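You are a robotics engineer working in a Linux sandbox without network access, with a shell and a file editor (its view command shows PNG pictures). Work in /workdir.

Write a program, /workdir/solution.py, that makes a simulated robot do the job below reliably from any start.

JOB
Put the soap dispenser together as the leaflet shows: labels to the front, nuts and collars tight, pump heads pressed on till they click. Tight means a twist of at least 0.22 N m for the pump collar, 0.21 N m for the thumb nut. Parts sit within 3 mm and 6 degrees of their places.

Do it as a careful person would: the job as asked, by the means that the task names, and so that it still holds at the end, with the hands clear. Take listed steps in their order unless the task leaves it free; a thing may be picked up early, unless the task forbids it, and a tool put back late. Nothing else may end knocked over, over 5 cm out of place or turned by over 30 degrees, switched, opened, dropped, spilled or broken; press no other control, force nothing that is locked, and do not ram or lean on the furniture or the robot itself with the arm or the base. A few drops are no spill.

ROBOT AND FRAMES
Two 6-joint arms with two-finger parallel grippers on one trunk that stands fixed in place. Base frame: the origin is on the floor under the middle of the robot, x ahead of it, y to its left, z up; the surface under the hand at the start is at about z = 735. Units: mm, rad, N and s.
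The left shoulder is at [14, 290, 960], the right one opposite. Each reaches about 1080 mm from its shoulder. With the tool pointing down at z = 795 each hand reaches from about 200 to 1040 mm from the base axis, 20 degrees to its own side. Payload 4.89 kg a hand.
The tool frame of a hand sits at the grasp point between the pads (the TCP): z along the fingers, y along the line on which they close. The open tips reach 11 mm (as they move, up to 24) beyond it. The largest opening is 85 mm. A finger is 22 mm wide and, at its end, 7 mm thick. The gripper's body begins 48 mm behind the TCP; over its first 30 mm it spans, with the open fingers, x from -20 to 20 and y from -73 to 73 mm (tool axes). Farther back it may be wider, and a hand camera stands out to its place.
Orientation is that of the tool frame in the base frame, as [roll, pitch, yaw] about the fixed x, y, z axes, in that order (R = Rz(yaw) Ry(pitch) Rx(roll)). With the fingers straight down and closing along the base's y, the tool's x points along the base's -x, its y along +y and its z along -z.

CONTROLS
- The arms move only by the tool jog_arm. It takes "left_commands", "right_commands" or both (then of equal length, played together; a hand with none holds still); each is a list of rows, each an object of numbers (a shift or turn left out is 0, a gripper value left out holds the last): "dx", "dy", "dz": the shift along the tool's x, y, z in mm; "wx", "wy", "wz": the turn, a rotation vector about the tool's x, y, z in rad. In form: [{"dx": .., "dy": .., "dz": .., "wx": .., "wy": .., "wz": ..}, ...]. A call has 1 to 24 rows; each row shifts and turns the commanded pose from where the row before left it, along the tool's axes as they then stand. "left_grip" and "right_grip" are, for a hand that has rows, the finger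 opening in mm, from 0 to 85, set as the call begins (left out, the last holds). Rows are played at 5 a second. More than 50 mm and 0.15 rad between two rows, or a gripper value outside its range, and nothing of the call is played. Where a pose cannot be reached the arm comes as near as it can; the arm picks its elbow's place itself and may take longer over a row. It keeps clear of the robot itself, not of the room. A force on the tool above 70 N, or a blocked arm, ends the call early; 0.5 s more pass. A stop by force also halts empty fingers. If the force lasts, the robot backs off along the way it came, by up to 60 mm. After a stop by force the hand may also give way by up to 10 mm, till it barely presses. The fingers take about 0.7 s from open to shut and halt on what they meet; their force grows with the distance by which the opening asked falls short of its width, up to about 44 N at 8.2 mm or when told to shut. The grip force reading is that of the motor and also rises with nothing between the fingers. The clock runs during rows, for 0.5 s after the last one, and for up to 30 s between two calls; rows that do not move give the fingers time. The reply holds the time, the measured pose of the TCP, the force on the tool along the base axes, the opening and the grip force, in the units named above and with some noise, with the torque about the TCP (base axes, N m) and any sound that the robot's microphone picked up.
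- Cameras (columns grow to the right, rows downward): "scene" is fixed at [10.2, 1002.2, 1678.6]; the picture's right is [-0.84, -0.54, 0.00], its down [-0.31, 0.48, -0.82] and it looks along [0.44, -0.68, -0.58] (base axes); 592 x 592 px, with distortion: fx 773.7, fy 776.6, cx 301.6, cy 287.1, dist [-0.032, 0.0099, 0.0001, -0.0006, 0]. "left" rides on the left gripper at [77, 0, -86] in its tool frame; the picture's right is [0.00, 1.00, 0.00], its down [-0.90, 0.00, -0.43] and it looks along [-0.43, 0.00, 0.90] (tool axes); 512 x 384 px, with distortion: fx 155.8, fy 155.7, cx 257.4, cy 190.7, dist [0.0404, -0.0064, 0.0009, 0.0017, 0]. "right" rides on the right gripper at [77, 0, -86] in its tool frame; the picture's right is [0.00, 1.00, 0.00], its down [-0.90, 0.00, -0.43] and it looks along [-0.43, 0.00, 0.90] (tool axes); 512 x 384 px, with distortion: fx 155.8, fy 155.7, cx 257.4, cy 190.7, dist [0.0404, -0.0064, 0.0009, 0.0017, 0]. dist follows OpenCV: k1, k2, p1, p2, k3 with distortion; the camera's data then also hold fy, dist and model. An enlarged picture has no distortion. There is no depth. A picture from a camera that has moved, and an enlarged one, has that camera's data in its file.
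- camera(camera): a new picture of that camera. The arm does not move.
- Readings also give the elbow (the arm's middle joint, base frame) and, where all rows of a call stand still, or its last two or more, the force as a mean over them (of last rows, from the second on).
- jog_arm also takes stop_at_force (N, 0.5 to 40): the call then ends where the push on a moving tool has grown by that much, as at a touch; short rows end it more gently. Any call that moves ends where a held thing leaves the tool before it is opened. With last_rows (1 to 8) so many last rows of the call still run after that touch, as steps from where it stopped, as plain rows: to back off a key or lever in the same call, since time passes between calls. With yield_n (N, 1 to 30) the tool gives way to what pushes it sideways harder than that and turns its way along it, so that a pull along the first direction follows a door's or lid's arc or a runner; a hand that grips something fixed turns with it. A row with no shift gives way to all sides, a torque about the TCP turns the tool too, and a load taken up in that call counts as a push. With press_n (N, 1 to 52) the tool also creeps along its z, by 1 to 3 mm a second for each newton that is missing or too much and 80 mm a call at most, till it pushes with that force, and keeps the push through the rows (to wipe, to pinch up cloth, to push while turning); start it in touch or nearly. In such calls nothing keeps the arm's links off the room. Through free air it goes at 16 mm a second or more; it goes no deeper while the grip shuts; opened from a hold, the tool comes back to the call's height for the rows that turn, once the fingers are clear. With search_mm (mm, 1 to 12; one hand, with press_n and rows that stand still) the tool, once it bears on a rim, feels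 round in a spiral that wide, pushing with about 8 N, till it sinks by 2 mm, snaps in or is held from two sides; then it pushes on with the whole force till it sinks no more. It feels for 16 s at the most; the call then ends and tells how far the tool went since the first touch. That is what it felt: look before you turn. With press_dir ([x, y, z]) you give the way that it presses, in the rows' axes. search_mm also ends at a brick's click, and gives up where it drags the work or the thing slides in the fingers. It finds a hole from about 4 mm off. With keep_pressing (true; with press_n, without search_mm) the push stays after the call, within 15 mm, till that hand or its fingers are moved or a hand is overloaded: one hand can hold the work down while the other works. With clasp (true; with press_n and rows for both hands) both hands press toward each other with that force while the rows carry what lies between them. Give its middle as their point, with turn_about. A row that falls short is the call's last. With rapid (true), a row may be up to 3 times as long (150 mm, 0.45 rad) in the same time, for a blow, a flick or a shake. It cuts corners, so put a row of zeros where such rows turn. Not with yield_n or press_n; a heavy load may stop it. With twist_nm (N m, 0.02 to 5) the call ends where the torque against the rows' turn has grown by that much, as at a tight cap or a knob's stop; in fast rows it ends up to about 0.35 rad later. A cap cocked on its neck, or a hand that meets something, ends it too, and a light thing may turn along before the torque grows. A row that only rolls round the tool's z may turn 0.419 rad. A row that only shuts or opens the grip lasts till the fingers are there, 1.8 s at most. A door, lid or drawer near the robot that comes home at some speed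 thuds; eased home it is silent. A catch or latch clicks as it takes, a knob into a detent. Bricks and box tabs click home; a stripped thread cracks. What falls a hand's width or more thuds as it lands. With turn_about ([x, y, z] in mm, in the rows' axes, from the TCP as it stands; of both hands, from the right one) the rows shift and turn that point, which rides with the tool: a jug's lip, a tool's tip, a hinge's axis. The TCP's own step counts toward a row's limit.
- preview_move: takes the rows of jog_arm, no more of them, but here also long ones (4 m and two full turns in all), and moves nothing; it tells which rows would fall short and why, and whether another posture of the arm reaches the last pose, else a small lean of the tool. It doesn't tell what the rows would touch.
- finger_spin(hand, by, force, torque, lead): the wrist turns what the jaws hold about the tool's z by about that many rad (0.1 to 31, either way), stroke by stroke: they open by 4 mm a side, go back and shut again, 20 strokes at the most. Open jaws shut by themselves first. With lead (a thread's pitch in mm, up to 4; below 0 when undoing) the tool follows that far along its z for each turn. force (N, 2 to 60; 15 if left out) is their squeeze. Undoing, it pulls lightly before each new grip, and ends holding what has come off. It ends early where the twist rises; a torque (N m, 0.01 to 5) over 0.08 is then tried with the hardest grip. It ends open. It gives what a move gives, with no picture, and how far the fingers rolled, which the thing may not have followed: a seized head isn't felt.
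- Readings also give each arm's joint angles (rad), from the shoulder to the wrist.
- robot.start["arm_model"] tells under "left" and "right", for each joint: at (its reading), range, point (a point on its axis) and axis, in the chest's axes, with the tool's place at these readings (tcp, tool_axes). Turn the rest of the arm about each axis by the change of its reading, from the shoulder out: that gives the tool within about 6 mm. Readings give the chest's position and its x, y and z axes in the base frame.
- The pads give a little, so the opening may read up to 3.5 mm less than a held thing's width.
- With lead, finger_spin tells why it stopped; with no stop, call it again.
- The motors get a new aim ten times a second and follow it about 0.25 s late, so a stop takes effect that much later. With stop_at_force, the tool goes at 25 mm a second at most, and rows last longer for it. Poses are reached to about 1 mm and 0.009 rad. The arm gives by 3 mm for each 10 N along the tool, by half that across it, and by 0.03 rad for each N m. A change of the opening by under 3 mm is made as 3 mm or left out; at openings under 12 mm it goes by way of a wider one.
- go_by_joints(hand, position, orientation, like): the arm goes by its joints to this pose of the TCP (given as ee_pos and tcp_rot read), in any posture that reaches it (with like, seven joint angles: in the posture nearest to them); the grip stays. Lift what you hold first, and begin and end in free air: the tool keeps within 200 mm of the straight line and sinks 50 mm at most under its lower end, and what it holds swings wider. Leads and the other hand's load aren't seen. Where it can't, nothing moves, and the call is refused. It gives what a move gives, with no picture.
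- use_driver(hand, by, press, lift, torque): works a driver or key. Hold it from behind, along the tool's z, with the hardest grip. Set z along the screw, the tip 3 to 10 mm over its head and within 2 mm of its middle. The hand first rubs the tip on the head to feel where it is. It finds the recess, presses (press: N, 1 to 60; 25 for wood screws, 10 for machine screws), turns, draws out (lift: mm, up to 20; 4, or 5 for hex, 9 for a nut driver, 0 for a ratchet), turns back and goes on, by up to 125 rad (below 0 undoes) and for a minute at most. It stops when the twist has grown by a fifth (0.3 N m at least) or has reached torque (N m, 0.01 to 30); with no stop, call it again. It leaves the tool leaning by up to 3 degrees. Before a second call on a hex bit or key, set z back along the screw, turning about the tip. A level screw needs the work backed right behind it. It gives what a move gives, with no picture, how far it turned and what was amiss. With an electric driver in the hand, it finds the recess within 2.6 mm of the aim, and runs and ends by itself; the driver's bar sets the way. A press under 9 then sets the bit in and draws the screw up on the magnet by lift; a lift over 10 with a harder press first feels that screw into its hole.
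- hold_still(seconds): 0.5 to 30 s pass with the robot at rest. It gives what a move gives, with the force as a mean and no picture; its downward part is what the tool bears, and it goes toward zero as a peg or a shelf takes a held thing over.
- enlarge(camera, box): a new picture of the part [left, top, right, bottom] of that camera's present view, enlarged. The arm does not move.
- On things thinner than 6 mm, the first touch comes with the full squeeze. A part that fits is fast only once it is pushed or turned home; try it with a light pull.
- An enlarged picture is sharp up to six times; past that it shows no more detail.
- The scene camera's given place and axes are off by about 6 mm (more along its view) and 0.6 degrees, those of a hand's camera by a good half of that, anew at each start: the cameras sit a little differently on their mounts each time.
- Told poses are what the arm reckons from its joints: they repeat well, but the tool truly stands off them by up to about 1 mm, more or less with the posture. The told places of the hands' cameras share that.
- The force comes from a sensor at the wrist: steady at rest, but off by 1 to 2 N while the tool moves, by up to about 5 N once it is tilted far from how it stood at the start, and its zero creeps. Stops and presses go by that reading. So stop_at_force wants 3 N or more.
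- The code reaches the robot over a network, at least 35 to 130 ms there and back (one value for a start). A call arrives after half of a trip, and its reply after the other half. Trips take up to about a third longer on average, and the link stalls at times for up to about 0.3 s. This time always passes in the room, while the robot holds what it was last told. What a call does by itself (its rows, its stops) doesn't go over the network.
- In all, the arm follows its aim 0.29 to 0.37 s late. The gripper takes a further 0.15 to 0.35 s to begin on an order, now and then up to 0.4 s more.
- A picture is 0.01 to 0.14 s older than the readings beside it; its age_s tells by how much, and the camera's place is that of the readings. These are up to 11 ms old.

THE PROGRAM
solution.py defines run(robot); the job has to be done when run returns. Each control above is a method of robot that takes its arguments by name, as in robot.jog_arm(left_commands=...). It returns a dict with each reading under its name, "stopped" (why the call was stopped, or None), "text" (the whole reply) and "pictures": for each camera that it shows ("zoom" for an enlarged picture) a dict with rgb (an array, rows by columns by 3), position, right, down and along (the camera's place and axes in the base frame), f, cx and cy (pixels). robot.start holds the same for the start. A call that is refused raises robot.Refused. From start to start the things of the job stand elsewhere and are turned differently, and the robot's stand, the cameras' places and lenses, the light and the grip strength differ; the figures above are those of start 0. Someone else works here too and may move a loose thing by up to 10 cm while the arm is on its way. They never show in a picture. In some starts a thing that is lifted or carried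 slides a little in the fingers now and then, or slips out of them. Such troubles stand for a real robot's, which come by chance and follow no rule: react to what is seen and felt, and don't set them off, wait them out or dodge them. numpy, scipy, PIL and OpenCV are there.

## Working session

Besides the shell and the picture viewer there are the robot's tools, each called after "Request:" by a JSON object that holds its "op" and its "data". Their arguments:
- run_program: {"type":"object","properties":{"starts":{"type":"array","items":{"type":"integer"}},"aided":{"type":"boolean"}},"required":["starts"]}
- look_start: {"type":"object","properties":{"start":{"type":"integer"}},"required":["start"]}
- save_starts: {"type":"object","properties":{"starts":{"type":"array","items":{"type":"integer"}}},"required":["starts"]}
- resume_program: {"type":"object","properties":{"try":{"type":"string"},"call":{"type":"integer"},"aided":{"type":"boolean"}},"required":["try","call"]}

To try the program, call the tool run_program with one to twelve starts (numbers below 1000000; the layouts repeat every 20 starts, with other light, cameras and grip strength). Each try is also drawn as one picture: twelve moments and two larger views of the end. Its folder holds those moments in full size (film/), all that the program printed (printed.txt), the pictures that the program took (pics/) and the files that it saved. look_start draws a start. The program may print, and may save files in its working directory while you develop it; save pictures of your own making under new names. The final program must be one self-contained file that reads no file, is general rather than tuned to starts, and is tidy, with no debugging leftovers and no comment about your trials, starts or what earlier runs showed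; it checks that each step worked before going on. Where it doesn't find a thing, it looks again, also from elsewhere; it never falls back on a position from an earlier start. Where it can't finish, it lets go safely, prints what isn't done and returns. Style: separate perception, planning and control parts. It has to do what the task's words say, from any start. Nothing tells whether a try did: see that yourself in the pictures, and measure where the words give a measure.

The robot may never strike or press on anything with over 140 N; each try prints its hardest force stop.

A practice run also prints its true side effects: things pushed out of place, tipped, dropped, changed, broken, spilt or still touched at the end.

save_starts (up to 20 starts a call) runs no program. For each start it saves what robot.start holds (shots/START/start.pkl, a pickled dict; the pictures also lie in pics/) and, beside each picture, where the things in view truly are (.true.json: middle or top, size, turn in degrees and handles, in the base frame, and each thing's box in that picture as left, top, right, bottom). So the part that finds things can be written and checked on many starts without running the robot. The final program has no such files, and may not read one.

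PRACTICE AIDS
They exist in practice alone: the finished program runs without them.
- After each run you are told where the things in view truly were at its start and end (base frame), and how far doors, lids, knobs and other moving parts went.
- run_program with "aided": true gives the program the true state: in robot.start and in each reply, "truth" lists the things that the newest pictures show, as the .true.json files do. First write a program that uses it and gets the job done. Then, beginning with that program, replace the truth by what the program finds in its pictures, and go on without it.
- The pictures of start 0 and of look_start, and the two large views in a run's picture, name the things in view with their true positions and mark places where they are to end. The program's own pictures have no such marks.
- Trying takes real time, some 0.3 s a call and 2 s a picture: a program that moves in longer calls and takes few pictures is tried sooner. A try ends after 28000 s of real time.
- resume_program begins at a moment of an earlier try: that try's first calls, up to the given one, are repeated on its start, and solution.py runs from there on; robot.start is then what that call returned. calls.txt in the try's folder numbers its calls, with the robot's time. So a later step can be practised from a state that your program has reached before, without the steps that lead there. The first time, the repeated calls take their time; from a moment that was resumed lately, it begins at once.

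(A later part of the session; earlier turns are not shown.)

Request:
{"op": "run_program", "data": {"starts": [5,100]}}

```text
start 5: the program ran to its end; ended at 258 s after 147 calls; force stops 0; side effects: sd bottle2 is still touched; picture: runs/014_start5/film.png
truly, at the start (base frame, mm): dispenser stand middle [691.0, -14.0, 816.0], turned -90.0 degrees; green dispenser bottle middle [699.0, 280.0, 813.0], turned -15.0 degrees; dip pump middle [732.0, -239.0, 828.0], turned -90.0 degrees; green name tag middle [553.0, -390.0, 764.0], turned -90.0 degrees; orange dispenser bottle middle [738.0, 356.0, 813.0], turned 2.0 degrees; dip pump middle [733.0, -314.0, 828.0], turned -90.0 degrees; orange name tag middle [552.0, -240.0, 764.0], turned -90.0 degrees; purple dispenser bottle middle [725.0, 199.0, 813.0], turned -90.0 degrees; dip pump middle [733.0, -389.0, 828.0], turned -90.0 degrees; purple name tag middle [553.0, -315.0, 764.0], turned -90.0 degrees; lock bar middle [551.0, -15.0, 759.0], turned -90.0 degrees; pump collar middle [634.0, 284.0, 757.0], turned -90.0 degrees; pump head middle [632.0, -239.0, 758.0], turned -90.0 degrees; pump collar middle [648.0, 381.0, 757.0], turned -5.0 degrees; pump head middle [632.0, -314.0, 758.0], turned -90.0 degrees; pump collar middle [654.0, 188.0, 757.0], turned 134.0 degrees
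truly, at the end (base frame, mm): dispenser stand middle [691.0, -14.0, 816.0], turned -90.0 degrees; green dispenser bottle middle [695.0, 64.0, 825.0], turned -90.0 degrees; dip pump middle [732.0, -239.0, 828.0], turned -90.0 degrees; green name tag middle [657.0, 63.0, 776.0], turned -90.0 degrees; orange dispenser bottle middle [696.0, -14.0, 825.0], turned -90.0 degrees; dip pump middle [733.0, -314.0, 828.0], turned -90.0 degrees; orange name tag middle [657.0, -14.0, 776.0], turned -90.0 degrees; purple dispenser bottle middle [399.0, 450.0, 1011.0], turned -36.0 degrees; dip pump middle [733.0, -389.0, 828.0], turned -90.0 degrees; purple name tag middle [658.0, -93.0, 776.0], turned -90.0 degrees; lock bar middle [551.0, -15.0, 759.0], turned -90.0 degrees; pump collar middle [634.0, 284.0, 757.0], turned -90.0 degrees; pump head middle [632.0, -239.0, 758.0], turned -90.0 degrees; pump collar middle [648.0, 381.0, 757.0], turned -5.0 degrees; pump head middle [632.0, -314.0, 758.0], turned -90.0 degrees; pump collar middle [654.0, 188.0, 757.0], turned 134.0 degrees
........................................................................................................................................................................................................................................................................................................................................................................................................................................................................................................................................................................................................................................................................................................................................................................................................................................................................................................................................................................................................................................................................................................................................................................................................................................................................................................................................................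...........................................................................................................................................................................................................................................................................................................................................................................................................................................................................................................................................................................................................................................................................................................................................................................................................................................................................................................................................................................................................................................................................................................................................................................................................................................

start 100: the program ran to its end; ended at 939 s after 547 calls; force stops 8, the hardest at 242 N; side effects: none; picture: runs/014_start100/film.png
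truly, at the start (base frame, mm): dispenser stand middle [658.0, -78.0, 816.0], turned -90.0 degrees; green dispenser bottle middle [712.0, 221.0, 813.0], turned -94.0 degrees; dip pump middle [699.0, -302.0, 828.0], turned -90.0 degrees; green name tag middle [520.0, -453.0, 764.0], turned -90.0 degrees; orange dispenser bottle middle [574.0, 428.0, 762.0], turned 161.0 degrees; dip pump middle [700.0, -377.0, 828.0], turned -90.0 degrees; orange name tag middle [519.0, -303.0, 764.0], turned -90.0 degrees; purple dispenser bottle middle [661.0, 424.0, 762.0], turned 2.0 degrees; dip pump middle [700.0, -452.0, 828.0], turned -90.0 degrees; purple name tag middle [520.0, -378.0, 764.0], turned -90.0 degrees; lock bar middle [518.0, -78.0, 759.0], turned -90.0 degrees; pump collar middle [602.0, 220.0, 757.0], turned -90.0 degrees; pump head middle [599.0, -303.0, 758.0], turned -90.0 degrees; pump collar middle [602.0, 305.0, 757.0], turned -90.0 degrees; pump head middle [599.0, -378.0, 758.0], turned -90.0 degrees; pump collar middle [602.0, 135.0, 757.0], turned -90.0 degrees
truly, at the end (base frame, mm): dispenser stand middle [658.0, -78.0, 816.0], turned -90.0 degrees; green dispenser bottle middle [663.0, 0.0, 825.0], turned -90.0 degrees; dip pump middle [699.0, -302.0, 828.0], turned -90.0 degrees; green name tag middle [624.0, 0.0, 776.0], turned -90.0 degrees; orange dispenser bottle middle [664.0, -78.0, 825.0], turned -89.0 degrees; dip pump middle [700.0, -377.0, 828.0], turned -90.0 degrees; orange name tag middle [625.0, -77.0, 776.0], turned -90.0 degrees; purple dispenser bottle middle [664.0, -156.0, 825.0], turned -91.0 degrees; dip pump middle [700.0, -452.0, 828.0], turned -90.0 degrees; purple name tag middle [625.0, -155.0, 776.0], turned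 -90.0 degrees; lock bar middle [518.0, -78.0, 759.0], turned -90.0 degrees; pump collar middle [602.0, 220.0, 757.0], turned -90.0 degrees; pump head middle [599.0, -303.0, 758.0], turned -90.0 degrees; pump collar middle [602.0, 305.0, 757.0], turned -90.0 degrees; pump head middle [599.0, -378.0, 758.0], turned -90.0 degrees; pump collar middle [602.0, 135.0, 757.0], turned -90.0 degrees
......................................................................................................................................................................................................................................................................................................................................................................................................................................................................................................................................................................................................................................................................................................................................................................................................................................................................................................................................................................................................................................................................................................................................................................................................................................................................................................................................................................................................................................................................................................................................................................................................................................................................................................................................................................................................................................................................................................................................................................................................................................................................................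.............................................................................................................................................................................................................................................................................................................................................................................................................................................................................................................
```

```bash
cd /workdir && ls src dev runs && wc -l src/*.py && cat src/10_geometry.py src/20_kit.py
```

```text
dev:
M5.pkl
base.py
build.py
cal.pkl
exp_common.py
ims.py
lib.py
meas1.py
meas2.py
meas3.py
meas4.py
meas5.py
meas6.py
mont.py
montage.py
sub.py
t1.py
t2.py
t3.py
t4.py
t5.py
t6.py
trace.py
vcore.py
w1.pkl
w2.pkl

runs:
002_start1
003_start1
004_start2
005_start5
006_start5
007_start5
008_start5
009_start5
010_start5
011_start5
012_start5
013_start100
013_start101
013_start108
013_start110
013_start114
013_start115
014_start100
014_start5

src:
10_geometry.py
20_kit.py
30_vision.py
40_world.py
50_planning.py
60_arm.py
70_scout.py
80_job.py
  270 src/10_geometry.py
  171 src/20_kit.py
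  307 src/30_vision.py
  155 src/40_world.py
  247 src/50_planning.py
  106 src/60_arm.py
  124 src/70_scout.py
  235 src/80_job.py
 1615 total
"""Puts the soap dispenser together as its leaflet shows."""

import copy
import itertools
from dataclasses import dataclass
from functools import cached_property, lru_cache
from typing import NamedTuple

import cv2
import numpy as np
from scipy.spatial.transform import Rotation

# =============================================================================
# Geometry: poses are 4x4 matrices; lengths are in mm, angles in rad
# =============================================================================

X, Y, Z = AXES = np.eye(3)
DEG = np.pi / 180


def shift(x, y=None, z=None):
    pose = np.eye(4)
    pose[:3, 3] = x if y is None else (x, y, z)
    return pose


def turn(vector):
    pose = np.eye(4)
    pose[:3, :3] = cv2.Rodrigues(np.asarray(vector, float))[0]
    return pose


def turn_of(pose):
    return Rotation.from_matrix(pose[:3, :3]).as_rotvec()


def inverse(pose):
    back = np.eye(4)
    back[:3, :3] = pose[:3, :3].T
    back[:3, 3] = -pose[:3, 3] @ pose[:3, :3]
    return back


def origin(pose):
    return pose[:3, 3].copy()


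def placed(pose, point):
    """The same orientation at another point."""
    return shift(np.asarray(point) - origin(pose)) @ pose


def raised(pose, height):
    return shift(height * Z) @ pose


def turned(pose, vector, pivot):
    """The pose turned about a point."""
    return shift(pivot) @ turn(vector) @ shift(-pivot) @ pose


def apply(pose, points):
    return np.asarray(points, float) @ pose[:3, :3].T + pose[:3, 3]


def length(vectors):
    return np.linalg.norm(vectors, axis=-1)


def unit(vectors):
    return vectors / np.maximum(length(vectors), 1e-9)[..., None]


def dot(a, b):
    return (a * b).sum(-1)


def heading(vector):
    return float(np.arctan2(vector[1], vector[0]))


def wrap(angle):
    return (angle + np.pi) % (2 * np.pi) - np.pi


def angle_between(a, b):
    return float(np.arctan2(length(np.cross(a, b)), np.dot(a, b)))


def swing(a, b):
    """The shortest turn that takes direction a to direction b."""
    axis = np.cross(a, b)
    if length(axis) < 1e-6:
        axis = np.cross(a, X if abs(a[0]) < 0.9 else Y)
    return turn(unit(axis) * angle_between(a, b))


def between(a, b, share):
    """The pose at that share of the straight way from a to b."""
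    return placed(a @ turn(share * turn_of(inverse(a) @ b)), origin(a) + share * (origin(b) - origin(a)))


def gap(a, b):
    """Distance and angle between two poses."""
    return float(length(origin(a) - origin(b))), float(length(turn_of(inverse(a) @ b)))


def spaced(size, spacing):
    """Evenly spread stations along a stretch that is centred on zero."""
    count = max(1, int(size / spacing + 0.437))
    return ((np.arange(count) + 0.5) / count - 0.5) * size


def lattice(reach, step, axes=(X, Y)):
    """Offsets on a square grid, out to that distance in the plane of two axes."""
    line = np.arange(-int(reach / step), int(reach / step) + 1) * step
    cells = np.stack(np.meshgrid(line, line), -1).reshape(-1, 2)
    return cells[length(cells) <= reach] @ np.array(axes)


def edge_rows(points, tangents, first, second, fillet=0.0, side=0.0):
    """Edge samples: point, tangent, normals of the two faces, fillet radius, side (of a rod's flank)."""
    count = len(points)
    vectors = [np.broadcast_to(v, (count, 3)) for v in (points, tangents, first, second)]
    return np.column_stack(vectors + [np.full(count, fillet), np.full(count, side)])


def moved_rows(pose, rows):
    rows = rows.copy()
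    rows[:, :12] = (rows[:, :12].reshape(-1, 3) @ pose[:3, :3].T).reshape(-1, 12)
    rows[:, :3] += origin(pose)
    return rows


def circle_rows(centre, radius, facing, spacing, hole=False, fillet=0.0):
    """The rim of a disc, or of a hole, whose flat face looks along +z (facing 1) or -z (-1)."""
    angles = spaced(2 * np.pi, min(spacing / radius, 0.4))
    radial = np.column_stack([np.cos(angles), np.sin(angles), 0 * angles])
    face = facing * Z
    return edge_rows(centre + radius * radial, np.cross(Z, radial), face, face if hole else radial, fillet)


def slab(start, step, half):
    """Where rays enter and leave the stretch -half..half."""
    step = np.where(np.abs(step) < 1e-9, 1e-9, step)
    a, b = (-half - start) / step, (half - start) / step
    return np.minimum(a, b), np.maximum(a, b)


class Box:
    def __init__(self, centre, size, fillet=0.0, lean=(0, 0, 0)):
        self.frame = shift(centre) @ turn(lean)
        self.half = np.asarray(size, float) / 2
        self.fillet = fillet

    def edges(self, spacing):
        rows = []
        for (along, u, v), su, sv in itertools.product(((X, Y, Z), (Y, Z, X), (Z, X, Y)), (-1, 1), (-1, 1)):
            stations = spaced(2 * (self.half @ along - self.fillet), spacing)
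            points = np.outer(stations, along) + (su * u + sv * v) * self.half
            rows.append(edge_rows(points, along, su * u, sv * v, self.fillet))
        return np.vstack(rows)

    def span(self, start, step, grown):
        enter, leave = slab(start, step, self.half + grown - 0.3 * self.fillet)
        return enter.max(-1), leave.min(-1)


class Rod:
    def __init__(self, a, b, radius, fillet=0.0, rims=(-1, 1)):
        a, b = np.asarray(a, float), np.asarray(b, float)
        self.frame = shift((a + b) / 2) @ swing(Z, unit(b - a))
        self.half = np.array([radius, radius, length(b - a) / 2])
        self.fillet, self.rims = fillet, rims

    def edges(self, spacing):
        radius, _, half = self.half
        axis = np.outer(spaced(2 * (half - self.fillet), spacing), Z)
        flanks = [edge_rows(axis, Z, 0, 0, radius, side) for side in (-1, 1)]
        rims = [circle_rows(end * half * Z, radius, end, spacing, fillet=self.fillet) for end in self.rims]
        return np.vstack(flanks + rims)

    def span(self, start, step, grown):
        radius, _, half = self.half + grown - 0.3 * self.fillet
        enter, leave = slab(start[:, 2], step[:, 2], half)
        pace = dot(step[:, :2], step[:, :2]) + 1e-12
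        nearest = -dot(start[:, :2], step[:, :2]) / pace
        room = nearest ** 2 - (dot(start[:, :2], start[:, :2]) - radius ** 2) / pace
        reach = np.where(room > 0, np.sqrt(np.abs(room)), -1.0)
        return np.maximum(enter, nearest - reach), np.minimum(leave, nearest + reach)


def disc(radius, low, high, x=0.0, y=0.0, **options):
    return Rod((x, y, low), (x, y, high), radius, **options)


class Shape:
    """A rigid body made of boxes and rods, with further edges (marks) such as the rims of holes."""

    def __init__(self, solids, spacing=4.0, marks=()):
        self.solids, self.spacing, self.marks = solids, spacing, list(marks)

    def joined(self, other, pose):
        """This shape with another one fixed to it at that pose."""
        added = [copy.copy(solid) for solid in other.solids]
        for solid in added:
            solid.frame = pose @ solid.frame
        return Shape(self.solids + added, self.spacing, self.marks + [moved_rows(pose, m) for m in other.marks])

    @cached_property
    def rows(self):
        return np.vstack([moved_rows(s.frame, s.edges(self.spacing)) for s in self.solids] + self.marks)

    @property
    def points(self):
        return self.rows[:, :3]

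    @cached_property
    def middle(self):
        return (self.points.min(0) + self.points.max(0)) / 2

    @cached_property
    def radius(self):
        return float(length(self.points - self.middle).max())

    def hides(self, points, eye, grown=-0.15):
        """Which of the points this shape covers, as seen from the eye."""
        hidden = np.zeros(len(points), bool)
        for solid in self.solids:
            axes = solid.frame[:3, :3]
            enter, leave = solid.span((points - solid.frame[:3, 3]) @ axes, (eye - points) @ axes, grown)
            hidden |= (enter < leave) & (leave > 0) & (enter < 1)
        return hidden

    @cached_property
    def stacked(self):
        """For all solids at once: the changes into their frames, half sizes, fillets, and which are rods."""
        backs = np.float32([inverse(solid.frame)[:3] for solid in self.solids]).transpose(1, 0, 2)
        halves = np.float32([solid.half for solid in self.solids]).T[..., None]
        fillets = np.float32([[solid.fillet] for solid in self.solids])
        return backs, halves, fillets, np.array([isinstance(solid, Rod) for solid in self.solids])

    def distance(self, points):
        """From each point to the surface; below zero inside."""
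        backs, halves, fillets, rods = self.stacked
        flat, distances = np.float32(points).reshape(-1, 3), [np.zeros(0)]
        for start in range(0, len(flat), 600):
            local = np.abs(backs[..., :3] @ flat[start:start + 600].T + backs[..., 3:])
            local[0, rods], local[1, rods] = np.sqrt(local[0, rods] ** 2 + local[1, rods] ** 2), 0
            beyond = local - (halves - fillets)
            outside = np.sqrt((np.maximum(beyond, 0) ** 2).sum(0))
            distances.append((outside + np.minimum(beyond.max(0), 0) - fillets).min(0))
        return np.concatenate(distances).reshape(np.shape(points)[:-1])

    def contours(self, eye):
        """Edge samples as seen from the eye: points, outward directions and whether each is in sight."""
        points, tangents, first, second = (self.rows[:, i:i + 3] for i in (0, 3, 6, 9))
        fillet, side = self.rows[:, 12], self.rows[:, 13]
        core = points - fillet[:, None] * (first + second)
        sight = eye - core
        across = unit(np.cross(tangents, sight))
        across *= np.where(side != 0, side, np.where(dot(across, first + second) < 0, -1, 1))[:, None]
        bulge = fillet / np.maximum(length(np.cross(tangents, sight)), 1e-6)
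        toward = unit(sight - dot(sight, tangents)[:, None] * tangents)
        outward = across * np.sqrt(np.maximum(1 - bulge ** 2, 0))[:, None] + toward * bulge[:, None]
        points = core + fillet[:, None] * outward
        front = dot(sight, first) > fillet, dot(sight, second) > fillet
        shown = np.where(side != 0, bulge < 0.9, np.where(fillet > 0, front[0] ^ front[1], front[0] | front[1]))
        shown[shown] = ~self.hides(points[shown], eye)
        return points, outward, shown
# =============================================================================
# The kit: what the parts look like, how they may be held and where they belong.
# A part's frame has its origin under the part, z up and -y to the front.
# =============================================================================

TABLE = 735.0
BOARD = TABLE + 12
TABLE_FRONT = 400  # nothing is set down nearer to the robot
DOWN = turn(np.pi * Y)
COLUMNS = (-78, 0, 78)
POSTS = (-135, 135)
STORES = (225, 300, 375)
COLOURS = ("green", "orange", "purple")
ALL_ROUND = tuple(range(0, 360, 15))
SQUARE = (0, 90, 180, 270)
LEANS = (0, -15, 15, -30, 30, -45, 45)


def fingertip(opening):
    """How far the fingertips reach beyond the tool's origin."""
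    return np.sqrt(57.15 ** 2 - (opening / 2 - 4.9) ** 2) - 32.7


class Grasp(NamedTuple):
    tool: np.ndarray  # in the part's frame
    width: float
    cost: float


def grasps(width, tips, sides, tilts, advance=0.0, cost=0.0):
    """Grasps from several sides and tilts (degrees) whose fingers keep to the room they take when held straight."""
    found = []
    for side, tilt in itertools.product(np.radians(sides), np.radians(tilts)):
        sin, cos = np.sin(tilt), np.cos(tilt)
        corner = shift(-np.sign(sin) * (11 * (1 - abs(cos)) + advance), 0, np.sign(cos) * 11 * abs(sin))
        tool = shift(tips) @ turn(side * Z) @ corner @ turn(tilt * Y) @ DOWN @ shift(-fingertip(width) * Z)
        found.append(Grasp(tool, width, cost))
    return found


class Face(NamedTuple):
    middle: tuple
    width: float
    height: float
    pale: float  # the least share of it that its print covers


@dataclass(frozen=True, eq=False)
class Kind:
    name: str
    shape: Shape
    grain: float = 1.6       # step in which its outline is looked for
    clear: float = 0.5       # score from which it counts as seen
    looks_alike: int = 1     # turns about z that leave its shape the same; 0 if it is round
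    face: Face = None        # the print that marks its front
    ups: tuple = (Z,)        # own directions that point up in the ways it can rest
    nests: tuple = ()        # places on the bench that are made to hold it
    grasps: tuple = ()
    entry: float = 0.0       # height over its seat at which it begins to go in
    sits_on: str = ""        # the part that it is centred on, if not the stand
    proud: float = 0.0       # height over its seat at which it rests before it is fastened
    pitch: float = 0.0       # of its thread
    torque: float = 0.0      # N m that make it tight


def fixtures_shape():
    """The pump rack, tag holders, bar rests and pegs. The bench's origin lies on the board between the rests."""
    solids = [Box((300, 180, 120), (222, 40, 6))]
    solids += [Box((x, 180, 58), (16, 40, 117)) for x in (197, 403)]
    solids += [Box((x, 180, 3), (24, 76, 6)) for x in (197, 403)]
    solids += [Box((x, 0, 4), (54, 13, 8)) for x in STORES]
    solids += [Box((x, 0, 5), (8, 60, 10)) for x in (-110, 110)]
    solids += [disc(3.5, 0, 10, x, 95, rims=()) for x in STORES]
    return Shape(solids, 10)


def stand_shape():
    solids = [Box((0, -5, 6), (304, 94, 12), 1.0)]
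    solids += [Box((x, 0, 27), (61.5, 61.5, 30)) for x in COLUMNS]
    solids += [Box((x, -38.8, 18), (53.6, 12.6, 12)) for x in COLUMNS]
    solids += [disc(7.5, 12, 117.5, x) for x in POSTS] + [disc(4, 117.5, 138, x, fillet=1) for x in POSTS]
    return Shape(solids, 5)


def hole(radius, height, x=0.0, facing=1):
    return circle_rows(np.array([x, 0, height]), radius, facing, 2.5, hole=True)


TABLE_TOP = Shape([Box((0, 0, TABLE - 100), (4000, 4000, 200))])
FIXTURES = fixtures_shape()
SURROUNDINGS = Shape([  # the wall, the leaflet and its easel, in the bench's frame
    Box((0, 545, 300), (3000, 200, 2000)), Box((0, 299, 180), (424, 12, 304), lean=(-0.507, 0, 0)),
    Box((0, 338, 16), (524, 190, 56))], 200)

BENCH = Kind("bench", Shape([Box((0, 85, -6), (840, 280, 12)), *FIXTURES.solids], 10), grain=5, clear=0.33)
STAND = Kind("stand", stand_shape(), grain=4.5, clear=0.4)
TAG = Kind(
    "name tag", Shape([Box((0, 0, 17), (46, 5, 34))], 2), looks_alike=2, face=Face((0, -2.5, 22), 36, 9, 0.22),
    ups=(Y,), nests=tuple((x, 0, 0) for x in STORES), entry=12,
    grasps=grasps(46, (0, -5, 16), (90, 270), LEANS) + grasps(46, (0, 0, 9), (90, 270), (-45, 45), -9.5, 2))
BOTTLE = Kind(
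    "bottle", Shape([Box((0, 0, 52.5), (54, 54, 105), 4.8), disc(11.9, 105, 133, rims=(1,))], 3, [hole(9, 133)]),
    grain=3.5, looks_alike=4, face=Face((0, -27, 72), 36, 38, 0.6), ups=(Z, Y), entry=30,
    grasps=grasps(24, (0, 0, 110), ALL_ROUND, LEANS) + grasps(54, (0, 0, 46), SQUARE, (-90, 90), 6)
    + grasps(54, (0, 0, 62), SQUARE, (-120, -55, -45, -35, 35, 45, 55, 120), 8))
BAR = Kind(
    "lock bar", Shape([Box((0, 0, 2.5), (300, 40, 5))], 5,
                      [hole(13.7, 5, x) for x in COLUMNS] + [hole(4.8, 5, x) for x in POSTS]),
    grain=4.5, looks_alike=2, nests=((0, 0, 10), (0, -22, 10)), entry=27.5,
    grasps=[grasp for x in (0, -39, 39) for grasp in grasps(40, (x, 0, 0.6), (0, 180), (0,))])
NUT = Kind(
    "thumb nut", Shape([disc(8.7, 0, 4), disc(14, 4, 15.3, rims=(-1,)), disc(13.6, 15.3, 16, rims=(1,))], 2,
                       [hole(4.5, 16), hole(4.5, 0, facing=-1)]),
    looks_alike=0, ups=(Z, -Z, X), entry=15.5, proud=8, pitch=1.25, torque=0.21,
    grasps=grasps(28, (0, 0, 5), ALL_ROUND, LEANS) + grasps(28, (0, 0, 14), ALL_ROUND, (-135, 135)))
COLLAR = Kind(
    "pump collar", Shape([disc(17, 0, 19.2, rims=(-1,)), disc(16.5, 19.2, 20, rims=(1,))], 2,
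                         [hole(8, 20), hole(12.5, 0, facing=-1)]),
    looks_alike=0, ups=(Z, -Z, X), entry=34, sits_on="dip pump", proud=8.7, pitch=2.8, torque=0.22,
    grasps=grasps(34, (0, 0, 3), ALL_ROUND, LEANS) + grasps(34, (0, 0, 17), ALL_ROUND, (-135, 135)))
PUMP = Kind(
    "dip pump", Shape([disc(3, 0, 84, rims=(-1,)), disc(7.5, 88, 119, rims=()), disc(12, 119, 120.5),
                       disc(7, 120.5, 136), disc(4, 136, 154)], 2),
    clear=0.4, looks_alike=0, ups=((0.997, 0, 0.075),), nests=tuple((x, 180, 4) for x in STORES),
    entry=119, sits_on="bottle", grasps=grasps(14, (0, 0, 122.5), ALL_ROUND, LEANS, -1))
HEAD = Kind(
    "pump head", Shape([disc(13, 11.7, 23, fillet=1.5), disc(8.5, 0, 11.7, rims=(-1,)),
                        Rod((0, -12, 18.2), (0, -35.8, 18.2), 3.4, rims=()),
                        Rod((0, -35.8, 18.2), (0, -41, 11.4), 3.4, rims=(1,))], 2),
    ups=(Z, -Z, (0.909, 0.211, 0.359), (-0.909, 0.211, 0.359)), entry=12, sits_on="dip pump", proud=4,
    grasps=grasps(26, (0, 0, 10), [side + off for side in (90, 270) for off in (0, -15, 15, -30, 30)], LEANS)
    + grasps(26, (0, 0, 21), ALL_ROUND, (-135, 135)))


class Seat(NamedTuple):
    kind: Kind
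    tint: str
    place: tuple  # in the stand's frame


LEAFLET = (
    [Seat(TAG, tint, (x, -38.9, 12)) for tint, x in zip(COLOURS, COLUMNS)],
    [Seat(BOTTLE, tint, (x, 0, 12)) for tint, x in zip(COLOURS, COLUMNS)],
    [Seat(BAR, "", (0, 0, 117.7))],
    [Seat(NUT, "", (x, 0, 122.7)) for x in POSTS],
    [Seat(PUMP, "", (x, 0, 26.5)) for x in COLUMNS],
    [Seat(COLLAR, "", (x, 0, 131)) for x in COLUMNS],
    [Seat(HEAD, "black", (x, 0, 169)) for x in COLUMNS],
)


@lru_cache
def hand_shape(opening):
    """The hand as far as it blocks its own camera's view."""
    tip, half = fingertip(opening), opening / 2
    pads = [Box((0, side * (half + 6.5), tip - 20), (24, 15, 43)) for side in (-1, 1)]
    links = [Box((0, side * (half + 25), tip - 65), (42, 54, 66)) for side in (-1, 1)]
    return Shape(pads + links + [Box((0, 0, -70), (44, 90, 70))])


@lru_cache
def hand_balls(opening):
    """Points and balls (x, y, z, radius) that cover the hand."""
    tip, half = fingertip(opening), opening / 2
    profile = ((0, 0), (7, 0), (13.5, 4), (13.5, 12), (13.5, 22), (13.5, 32), (0, 8), (0, 16), (0, 24))
    balls = [(x, half + out, tip - up, 0) for x in np.linspace(-11, 11, 5) for out, up in profile]
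    balls += [(x, y, z, 15) for x in (-6, 6) for y, z in np.linspace((half + 14, tip - 44), (52, -68), 4)]
    balls += [(0, 22, -72, 23), (-42, 11, -86, 14), (-42, 11, -103, 14)]
    balls += [(x, -y, z, radius) for x, y, z, radius in balls]
    balls += [(0, 0, -72, 23), (84, 0, -91, 23), (60, 0, -103, 14)] + [(0, 0, z, 45) for z in range(-112, -290, -35)]
    return np.array(balls)
```

```bash
cd /workdir && cat src/60_arm.py src/70_scout.py src/80_job.py
```

```text
# =============================================================================
# Control: one arm with its hand and camera
# =============================================================================


def row(start, end):
    step = inverse(start) @ end
    return dict(zip(("dx", "dy", "dz", "wx", "wy", "wz"), map(float, (*origin(step), *turn_of(step)))))


class Arm:
    def __init__(self, robot, side):
        self.robot, self.side = robot, side
        chest = shift(robot.start["chest position"])
        self.chain = Chain(robot.start["arm_model"][side], chest)
        self.lens = robot.start["pictures"][side]
        self.mount, self.grey = np.eye(4), None
        self.part = self.grasp = self.hold = None  # what it holds, how, and the part's pose in the tool's frame
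        self.read(robot.start)
        self.aim = self.first_pose = self.pose
        self.home = shift(400, 450 * self.chain.mirror, TABLE + 345) @ DOWN

    def read(self, reply):
        self.reply = reply
        self.pose = shift(self.reading("ee_pos")) @ turn(Rotation.from_euler("xyz", self.reading("tcp_rot")).as_rotvec())
        self.opening = self.reading("grip_width")

    def reading(self, name):
        return self.reply[f"{self.side}_{name}"]

    @property
    def load(self):
        return self.part.body.at(self.pose @ self.hold)

    def balls(self, opening):
        """Points and balls that cover the hand and its load."""
        balls = hand_balls(round(opening))
        if self.part:
            points = apply(self.hold, self.part.kind.shape.points[::3])
            balls = np.vstack([balls, np.column_stack([points, np.zeros(len(points))])])
        return balls

    def play(self, path, opening=None, **options):
        """Goes through the poses; tells whether it got to the end."""
        if opening is not None:
            options[f"{self.side}_grip"] = float(np.clip(opening, 0, 85))
        for first in range(0, len(path), 24):
            poses = [self.aim, *path[first:first + 24]]
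            rows = [row(start, end) for start, end in itertools.pairwise(poses)]
            self.read(self.robot.jog_arm(**{f"{self.side}_commands": rows}, **options))
            self.aim = self.pose if self.reply["stopped"] else poses[-1]
            if self.part and self.opening < self.grasp.width - 6:
                part, middle, self.part = self.part, self.load.middle, None
                part.lose(middle)
                raise Setback(f"the {part} slipped out of the fingers")
            if self.reply["stopped"]:
                return False
        return True

    def follow(self, path, opening=None):
        """Goes through poses in free air."""
        if not self.play(path, opening):
            raise Setback(f"the {self.side} arm was stopped: {self.reply['stopped']}")
        distance, angle = gap(self.pose, self.aim)
        if distance > 2 or angle > 0.02:
            self.aim = self.pose
        if distance > 10:
            raise Setback(f"the {self.side} arm fell short of its goal")

    def move(self, goal, step=30, opening=None):
        self.follow(self.chain.line(self.aim, goal, step), opening)

    def settle(self, goal):
        """Goes to a pose and trims out what it misses it by; returns that trim, for the moves that follow."""
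        self.follow(self.chain.line(self.aim, goal, 20) + [goal])
        trim = shift(origin(goal) - origin(self.pose))
        self.play([trim @ self.aim])
        return self.aim @ inverse(goal)

    def feel(self, goal, force, step=3):
        """Goes straight toward the goal till it pushes with that force; tells whether it met something."""
        start = self.aim
        if self.play(self.chain.line(start, goal, step), stop_at_force=force):
            return False
        way = origin(goal) - origin(start)
        on_line = between(start, goal, np.clip((origin(self.pose) - origin(start)) @ way / max(way @ way, 1e-6), 0, 1))
        if gap(on_line, self.pose)[0] < 2:
            self.aim = on_line
        return True

    def grip(self, opening):
        self.play([self.aim], opening)

    def look(self, point, radius):
        """A picture that is enlarged as far as a ball round the point allows."""
        lens = self.lens
        offset = apply(self.first_pose @ inverse(self.pose), point) - lens["position"]
        depth = max(offset @ lens["along"], 30)
        slope = np.array([offset @ lens["right"], offset @ lens["down"]]) / depth
        size = np.array(lens["rgb"].shape[1::-1])
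        half = size * np.clip(lens["f"] * radius / depth * np.sqrt(1 + slope @ slope) / size[1], 1 / 12, 1 / 2)
        centre = np.clip(lens["f"] * slope + (lens["cx"], lens["cy"]), half, size - half)
        reply = self.robot.enlarge(camera=self.side, box=[float(edge) for edge in (*centre - half, *centre + half)])
        view = View(reply["pictures"]["zoom"], self.mount, self.grey, [Body(hand_shape(round(self.opening)), self.pose)])
        self.grey = view.grey
        return view
# =============================================================================
# Control: moving about and looking round
# =============================================================================

SURVEY = {"left": ((0, 100), (-330, -30), (-380, 170)), "right": ((280, 80),)}  # in the bench's frame
USUAL_AREAS = {STAND: (0, 120, 110), BOTTLE: (-350, 50, 350), NUT: (-300, 40, 200), COLLAR: (-300, 40, 200)}
OTHER_AREA = (300, 70, 170)
WHOLE_TABLE = [(x, y) for x in (-600, -300, 0, 300, 600) for y in (-180, 170)]


class Scout:
    """Takes the arms from place to place, one at a time, and keeps the world model up to date."""

    def __init__(self, robot):
        self.world = World()
        self.arms = {side: Arm(robot, side) for side in ("left", "right")}
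        self.planner = Planner(self.world, {side: arm.chain for side, arm in self.arms.items()})

    def travel(self, arm, goal, opening=None):
        for other in self.arms.values():
            if other is not arm and goal is not arm.home and gap(other.pose, other.home)[0] > 20:
                self.travel(other, other.home)
        balls = arm.balls(max(arm.opening, opening or 0))
        route = self.planner.route(arm.side, arm.aim, goal, balls, self.world.obstacles(arm.part), 35 if arm.part else 48)
        arm.follow(route, opening)

    def view(self, point, radius, distance=230, sight=(0.3, 0, -1), sides=("left", "right")):
        """Takes an empty hand to where it sees the point, and looks."""
        starts = {side: self.arms[side].pose for side in sides}
        side, pose = self.planner.viewpoint(point, distance, np.array(sight, float), starts)
        arm = self.arms[side]
        self.travel(arm, pose, None if arm.part else 85)
        return arm.look(point, radius)

    def overview(self, x, y, sides=("left", "right")):
        return self.view(apply(self.world.bench.pose, (x, y, 0)), 265, 430, (0.2, 0, -1), sides)

    def survey(self):
        """Calibrates both cameras on the lock bar, then finds the bench and all that lies in its usual area."""
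        world, views = self.world, []
        for side, arm in self.arms.items():
            self.calibrate(arm)
            if world.bench.pose is None:
                level = placed(world.bar.pose, np.r_[world.bar.pose[:2, 3], BOARD])
                world.bench.pose = level if level[0, 1] > 0 else level @ turn(np.pi * Z)
            views += [self.overview(x, y, [side]) for x, y in SURVEY[side]]
        world.follow(world.bench, [views[0], views[-1]])
        for part in world.missing:
            x, y, reach = USUAL_AREAS.get(part.kind, OTHER_AREA)
            centre = apply(world.bench.pose, (x, y, 0))
            near = [view for view in views if length((origin(view.pose) - centre)[:2]) < reach + 120]
            if near:
                world.discover(part, near, centre, reach, part.kind.ups if part.kind is BOTTLE else part.kind.ups[:1])
        for part in world.missing:
            self.search(part)

    def calibrate(self, arm):
        """Finds out how the camera sits on the hand from views of the lock bar, which is flat and sharp-edged."""
        mirror, bar = arm.chain.mirror, self.world.bar
        for x, y in ((600, 200), (560, 0), (680, 300), (500, -100)):
            self.travel(arm, shift(x, y * mirror, TABLE + 395) @ turn(-0.15 * Y) @ DOWN, 85)
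            view = arm.look(np.array([x, y * mirror, BOARD]), 1000)
            spots = (x, 0, BOARD + BAR.nests[0][2]) + lattice(330, BAR.grain)
            rough = candidates(view, BAR, bar.body.at(np.eye(4)), spots, ())
            match = polish([view], bar.body, rough, BAR.grain, (), 8, 0.7)[0]
            if match.score < BAR.clear:
                continue
            views = []
            for yaw, aside in ((-1.7, 50), (0, 70), (0, -70), (1.7, -50)):
                hand = turn(mirror * yaw * Z) @ DOWN
                eye = np.array([-0.45 * 255, aside, 255])
                self.travel(arm, placed(hand, origin(match.pose) - hand[:3, :3] @ (CAMERA + eye)))
                views.append(arm.look(origin(match.pose), 150))
            mount, body = calibrate(views, bar.body.at(match.pose))
            if all(score([view], body) > BAR.clear for view in views):
                arm.mount, bar.pose = arm.mount @ mount, body.pose
                return
        raise Setback("the lock bar wasn't found")

    def search(self, part):
        """Looks for a part where it went missing, from several sides, and then all over the table."""
        world = self.world
        if part.lost_at is not None:
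            centre, views = np.r_[part.lost_at[:2], BOARD], []
            for sights in (((0.25, 0.3, -1), (0.25, -0.3, -1)), ((-0.3, 0, -1),)):
                views += [self.view(centre, 200, 340, sight) for sight in sights]
                if world.discover(part, views, centre, 180, part.kind.ups):
                    return
        for x, y in WHOLE_TABLE:
            views = [self.overview(x + offset, y) for offset in (-70, 70)]
            if world.discover(part, views, apply(world.bench.pose, (x, y, 0)), 260, part.kind.ups):
                return
        raise GiveUp(f"the {part} is nowhere to be seen")

    def find_front(self, part):
        """Looks at an upright part from its sides till its front is known."""
        for _ in range(4):
            if part.front_known:
                return
            normals = [-part.side(side)[:3, 1] for side in range(part.kind.looks_alike) if side not in part.blank]
            normals.sort(key=lambda normal: normal[0])
            facing = normals[0] + sum(normal for normal in normals[1:2] if normal @ normals[0] > -0.5)
            view = self.view(part.body.middle, 1.6 * part.kind.shape.radius, 240, -unit(facing) - 1.1 * Z)
            if not self.world.follow(part, [view]):
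                part.lose(part.body.middle)
                raise Setback(f"the {part} isn't where it was")
        if not part.front_known:
            raise Setback(f"the front of the {part} can't be made out")

    def find_stand(self, arm, point):
        """Updates the stand's pose from where the arm is, and returns a close view of a point on the stand."""
        stand = self.world.stand
        views = [arm.look(stand.body.middle, 170), arm.look(point, 40)]
        if arm.part:
            for view in views:
                view.blinds.append(arm.load)
        if not self.world.follow_stand(views):
            for sight in ((0.3, 0, -1), (0.2, 0.4, -1), (0.2, -0.4, -1)):
                view = self.view(stand.body.middle, 260, 360, sight, [arm.side])
                view.blinds += [arm.load] if arm.part else []
                if self.world.follow_stand([view]):
                    return None
            raise Setback("the stand can't be made out")
        return views[1]
# =============================================================================
# Control: the job
# =============================================================================

SQUEEZE = 10  # asking for that much less than a part's width gives the full grip
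NUDGES = [np.zeros(3)] * 2 + [radius * np.array([np.cos(angle), np.sin(angle), 0])
                              for radius, count in ((0.9, 6), (1.8, 10)) for angle in spaced(2 * np.pi, 2 * np.pi / count)]


class Assembler:
    def __init__(self, robot):
        self.scout = Scout(robot)
        self.world, self.planner, self.arms = self.scout.world, self.scout.planner, self.scout.arms
        self.arm = self.arms["left"]  # the one that worked last
        self.done = []

    def assemble(self):
        self.scout.survey()
        for step in LEAFLET:
            for seat in step:
                self.fit(seat)
                self.done.append(seat)

    def fit(self, seat):
        """Gets a part onto its seat and fastens it, whatever happens to it on the way."""
        for _ in range(12):
            try:
                part = self.part_for(seat)
                if part.seat is None:
                    self.bring(part, seat)
                if part.seat is not None:
                    return self.fasten(part)
            except Setback as setback:
                print(f"Trying again: {setback}.")
                self.free_hand()
        raise GiveUp(f"the {seat.kind.name} doesn't go on")

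    def part_for(self, seat):
        parts = [part for part in self.world.parts
                 if (part.kind, part.tint) == (seat.kind, seat.tint) and part.seat in (None, seat)]
        for part in parts:
            if part.pose is None:
                self.scout.search(part)
        return min(parts, key=lambda part: gap(part.pose, self.world.seat_pose(seat))[0])

    def bring(self, part, seat):
        """Takes a part to its seat or, if no single grasp does, to a resting place on the way."""
        upright = part.pose[2, 2] > 0.9
        if upright:
            self.scout.find_front(part)
        seat_pose = self.world.seat_pose(seat)
        direct = self.planner.transfer(part, equivalents(part.kind, seat_pose)) if upright else None
        plan = direct or self.planner.relay(part, seat_pose)
        if plan is None:
            part.lose(part.body.middle)
            raise Setback(f"there is no room to take the {part}")
        self.arm = self.arms[plan.side]
        self.pick(part, plan.grasp)
        if direct:
            self.mount(seat, plan.goal)
        else:
            self.set_down(plan.goal)

    def pick(self, part, grasp):
        arm, kind, planned = self.arm, part.kind, part.pose
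        self.scout.travel(arm, planned @ grasp.tool @ shift(-HOVER * Z), grasp.width + SLACK)
        if not self.world.follow(part, [arm.look(part.body.middle, 1.3 * kind.shape.radius)]):
            part.lose(part.body.middle)
            raise Setback(f"the {part} isn't where it was")
        distance, angle = gap(planned @ grasp.tool, part.pose @ grasp.tool)
        if distance > 5 or angle > 0.15:
            raise Setback(f"the {part} has moved")
        tool = part.pose @ grasp.tool
        trim = arm.settle(tool @ shift(-(HOVER - 10) * Z))
        if arm.feel(trim @ tool, 8, 5) and gap(arm.pose, tool)[0] > 2:
            arm.move(tool @ shift(-HOVER * Z))
            raise Setback(f"the fingers met something at the {part}")
        arm.grip(grasp.width - SQUEEZE)
        if not -4.5 < arm.opening - grasp.width < 2:
            arm.grip(grasp.width + SLACK)
            arm.move(tool @ shift(-HOVER * Z))
            raise Setback(f"the fingers missed the {part}")
        missed = origin(inverse(arm.pose) @ tool) * (1, 0, 1)
        arm.part, arm.grasp, arm.hold = part, grasp, shift(missed) @ inverse(grasp.tool)
        arm.move(raised(arm.aim, kind.entry + 15), 15)

    def check_hold(self):
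        """Looks whether the part has slid in the fingers."""
        arm = self.arm
        load = arm.load
        match = find_in_hand(arm.look(load.middle, load.shape.radius + 8), arm.part.kind, load, arm.pose)
        distance, angle = gap(match.pose, load.pose)
        if match.score > arm.part.kind.clear and (distance > 1.5 or angle > 2 * DEG):
            arm.hold = inverse(arm.pose) @ match.pose

    def mount(self, seat, goal):
        """Puts the held part onto its seat and lets go of it."""
        arm, world, part, kind = self.arm, self.world, self.arm.part, seat.kind
        for _ in range(4):
            hover = raised(goal, kind.entry + HOVER) @ inverse(arm.hold)
            self.scout.travel(arm, hover)
            self.check_hold()
            view = self.scout.find_stand(arm, origin(goal) + kind.entry * Z)
            if view and world.base_of(seat):
                world.follow(world.base_of(seat), [view], 2)
            goal = aligned(kind, world.seat_pose(seat), goal)
            distance, angle = gap(hover, raised(goal, kind.entry + HOVER) @ inverse(arm.hold))
            if view and distance < 8 and angle < 0.1 and self.insert(goal @ inverse(arm.hold)):
                break
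        else:
            raise Setback(f"the {part} doesn't go in")
        self.release(raised(goal, kind.proud))
        distance, angle = gap(part.pose, raised(aligned(kind, goal, part.pose), kind.proud))
        if distance > 2.5 or angle > 4 * DEG:
            raise Setback(f"the {part} doesn't sit right")
        part.seat = seat

    def insert(self, seated):
        """Lowers the held part, trying a little to the sides if it catches; tells whether it went in."""
        arm, kind = self.arm, self.arm.part.kind
        arm.move(raised(seated, kind.entry + HOVER))
        height = kind.entry + 3
        trim = arm.settle(raised(seated, height))
        for index, nudge in enumerate(NUDGES):
            aim = shift(nudge) @ trim @ seated
            if index:
                arm.play([raised(arm.aim, 2), raised(aim, height + 2)])
            arm.feel(raised(aim, kind.proud - 1.5), 9 if index else 6)
            height = arm.pose[2, 3] - seated[2, 3]
            if height < kind.proud + 3:
                return True
        arm.move(raised(seated, kind.entry + HOVER), 15)
        return False

    def set_down(self, goal):
        arm, kind = self.arm, self.arm.part.kind
        self.scout.travel(arm, raised(goal, kind.entry + 25) @ inverse(arm.hold))
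        self.check_hold()
        tool = goal @ inverse(arm.hold)
        arm.move(raised(tool, kind.entry + 25))
        trim = arm.settle(raised(tool, kind.entry + 3))
        arm.feel(trim @ raised(tool, -4), 4)
        self.release(goal)

    def release(self, expected):
        """Lets go, backs away and looks where the part has come to rest."""
        arm = self.arm
        part, arm.part = arm.part, None
        part.pose = expected
        arm.grip(arm.grasp.width + SLACK)
        arm.move(arm.aim @ shift(-HOVER * Z), 20)
        if not self.world.follow(part, [arm.look(part.body.middle, 1.3 * part.kind.shape.radius)], 8):
            part.lose(part.body.middle)
            raise Setback(f"the {part} isn't where it was put")

    def free_hand(self):
        """Sets down what the hand still holds."""
        arm = self.arm
        if arm.part:
            raise GiveUp("holding")

    def fasten(self, part):
        if part.kind.pitch:
            self.screw(part)
        elif part.kind.proud:
            self.press(part)

    def screw(self, part):
        """Turns a nut or collar down its thread, stroke by stroke, till it is tight."""
        kind, grasp = part.kind, part.kind.grasps[0]
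        seated = placed(part.pose, np.r_[part.pose[:2, 3], self.world.seat_pose(part.seat)[2, 3]])
        tool = placed(DOWN, origin(seated @ grasp.tool))
        arm = self.arm = self.arms[self.planner.over(origin(tool), self.arm.side)]
        wound = arm.chain.rolled(tool, 2.8 * arm.chain.mirror)
        height = part.pose[2, 3] - seated[2, 3]
        self.scout.travel(arm, raised(wound, height + 35), grasp.width + 8)
        trim = arm.settle(raised(wound, height + 25))
        arm.feel(trim @ raised(wound, height), 8, 5)
        for _ in range(12):
            arm.grip(grasp.width - SQUEEZE)
            before = arm.pose[2, 3]
            free_turn = np.clip((height - 1.2) / kind.pitch * 2 * np.pi, 0, 5.6)
            loose = self.twist(free_turn, 0.4, kind.pitch, 0.25) if free_turn > 0.4 else True
            left = arm.chain.mirror * arm.chain.roll(arm.aim) + 2.8
            while left > 0.2:
                loose = self.twist(left, 0.15, kind.pitch, 0.3)
                left = arm.chain.mirror * arm.chain.roll(arm.aim) + 2.8
                if not loose:
                    break
            height += arm.pose[2, 3] - before
            if not loose:
                for _ in range(4):
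                    self.twist(0.05, 0.05, kind.pitch, 1)
            arm.grip(grasp.width + 8)
            if not loose and height < 2:
                break
            arm.play(arm.chain.line(arm.aim, arm.chain.rolled(arm.aim, 2.8 * arm.chain.mirror), 30, 0.4))
            arm.play([trim @ raised(wound, height)])
        part.pose = seated
        arm.move(raised(arm.aim, HOVER))

    def twist(self, angle, step, pitch, torque):
        arm, count = self.arm, int(np.ceil(angle / step))
        advance = turn(angle / count * Z) @ shift(angle / count * pitch / (2 * np.pi) * Z)
        path = [arm.aim @ np.linalg.matrix_power(advance, index + 1) for index in range(count)]
        return arm.play(path, twist_nm=torque)

    def press(self, part):
        """Presses a pump head down with the shut fingers till it clicks."""
        seated = raised(part.pose, -part.kind.proud)
        point = apply(seated, (0, 0, 23 + fingertip(0)))
        arm = self.arm = self.arms[self.planner.over(point, self.arm.side)]
        tool = placed(DOWN, point)
        self.scout.travel(arm, raised(tool, 25), 0)
        trim = arm.settle(raised(tool, 12))
        arm.feel(trim @ raised(tool, -5), 10, 2)
        for _ in range(10):
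            arm.play([raised(arm.aim, -1.5), raised(arm.aim, -3)])
            if "snap" in arm.reply["text"] or arm.reading("contact_force")[2] > 50:
                break
        part.pose = seated
        arm.move(raised(tool, HOVER))

    def withdraw(self):
        for arm in (self.arm, *self.arms.values()):
            self.scout.travel(arm, arm.home)


def run(robot):
    assembler = Assembler(robot)
    try:
        assembler.assemble()
    except (GiveUp, Setback, robot.Refused) as reason:
        print(f"Giving up: {reason}.")
    assembler.withdraw()
```

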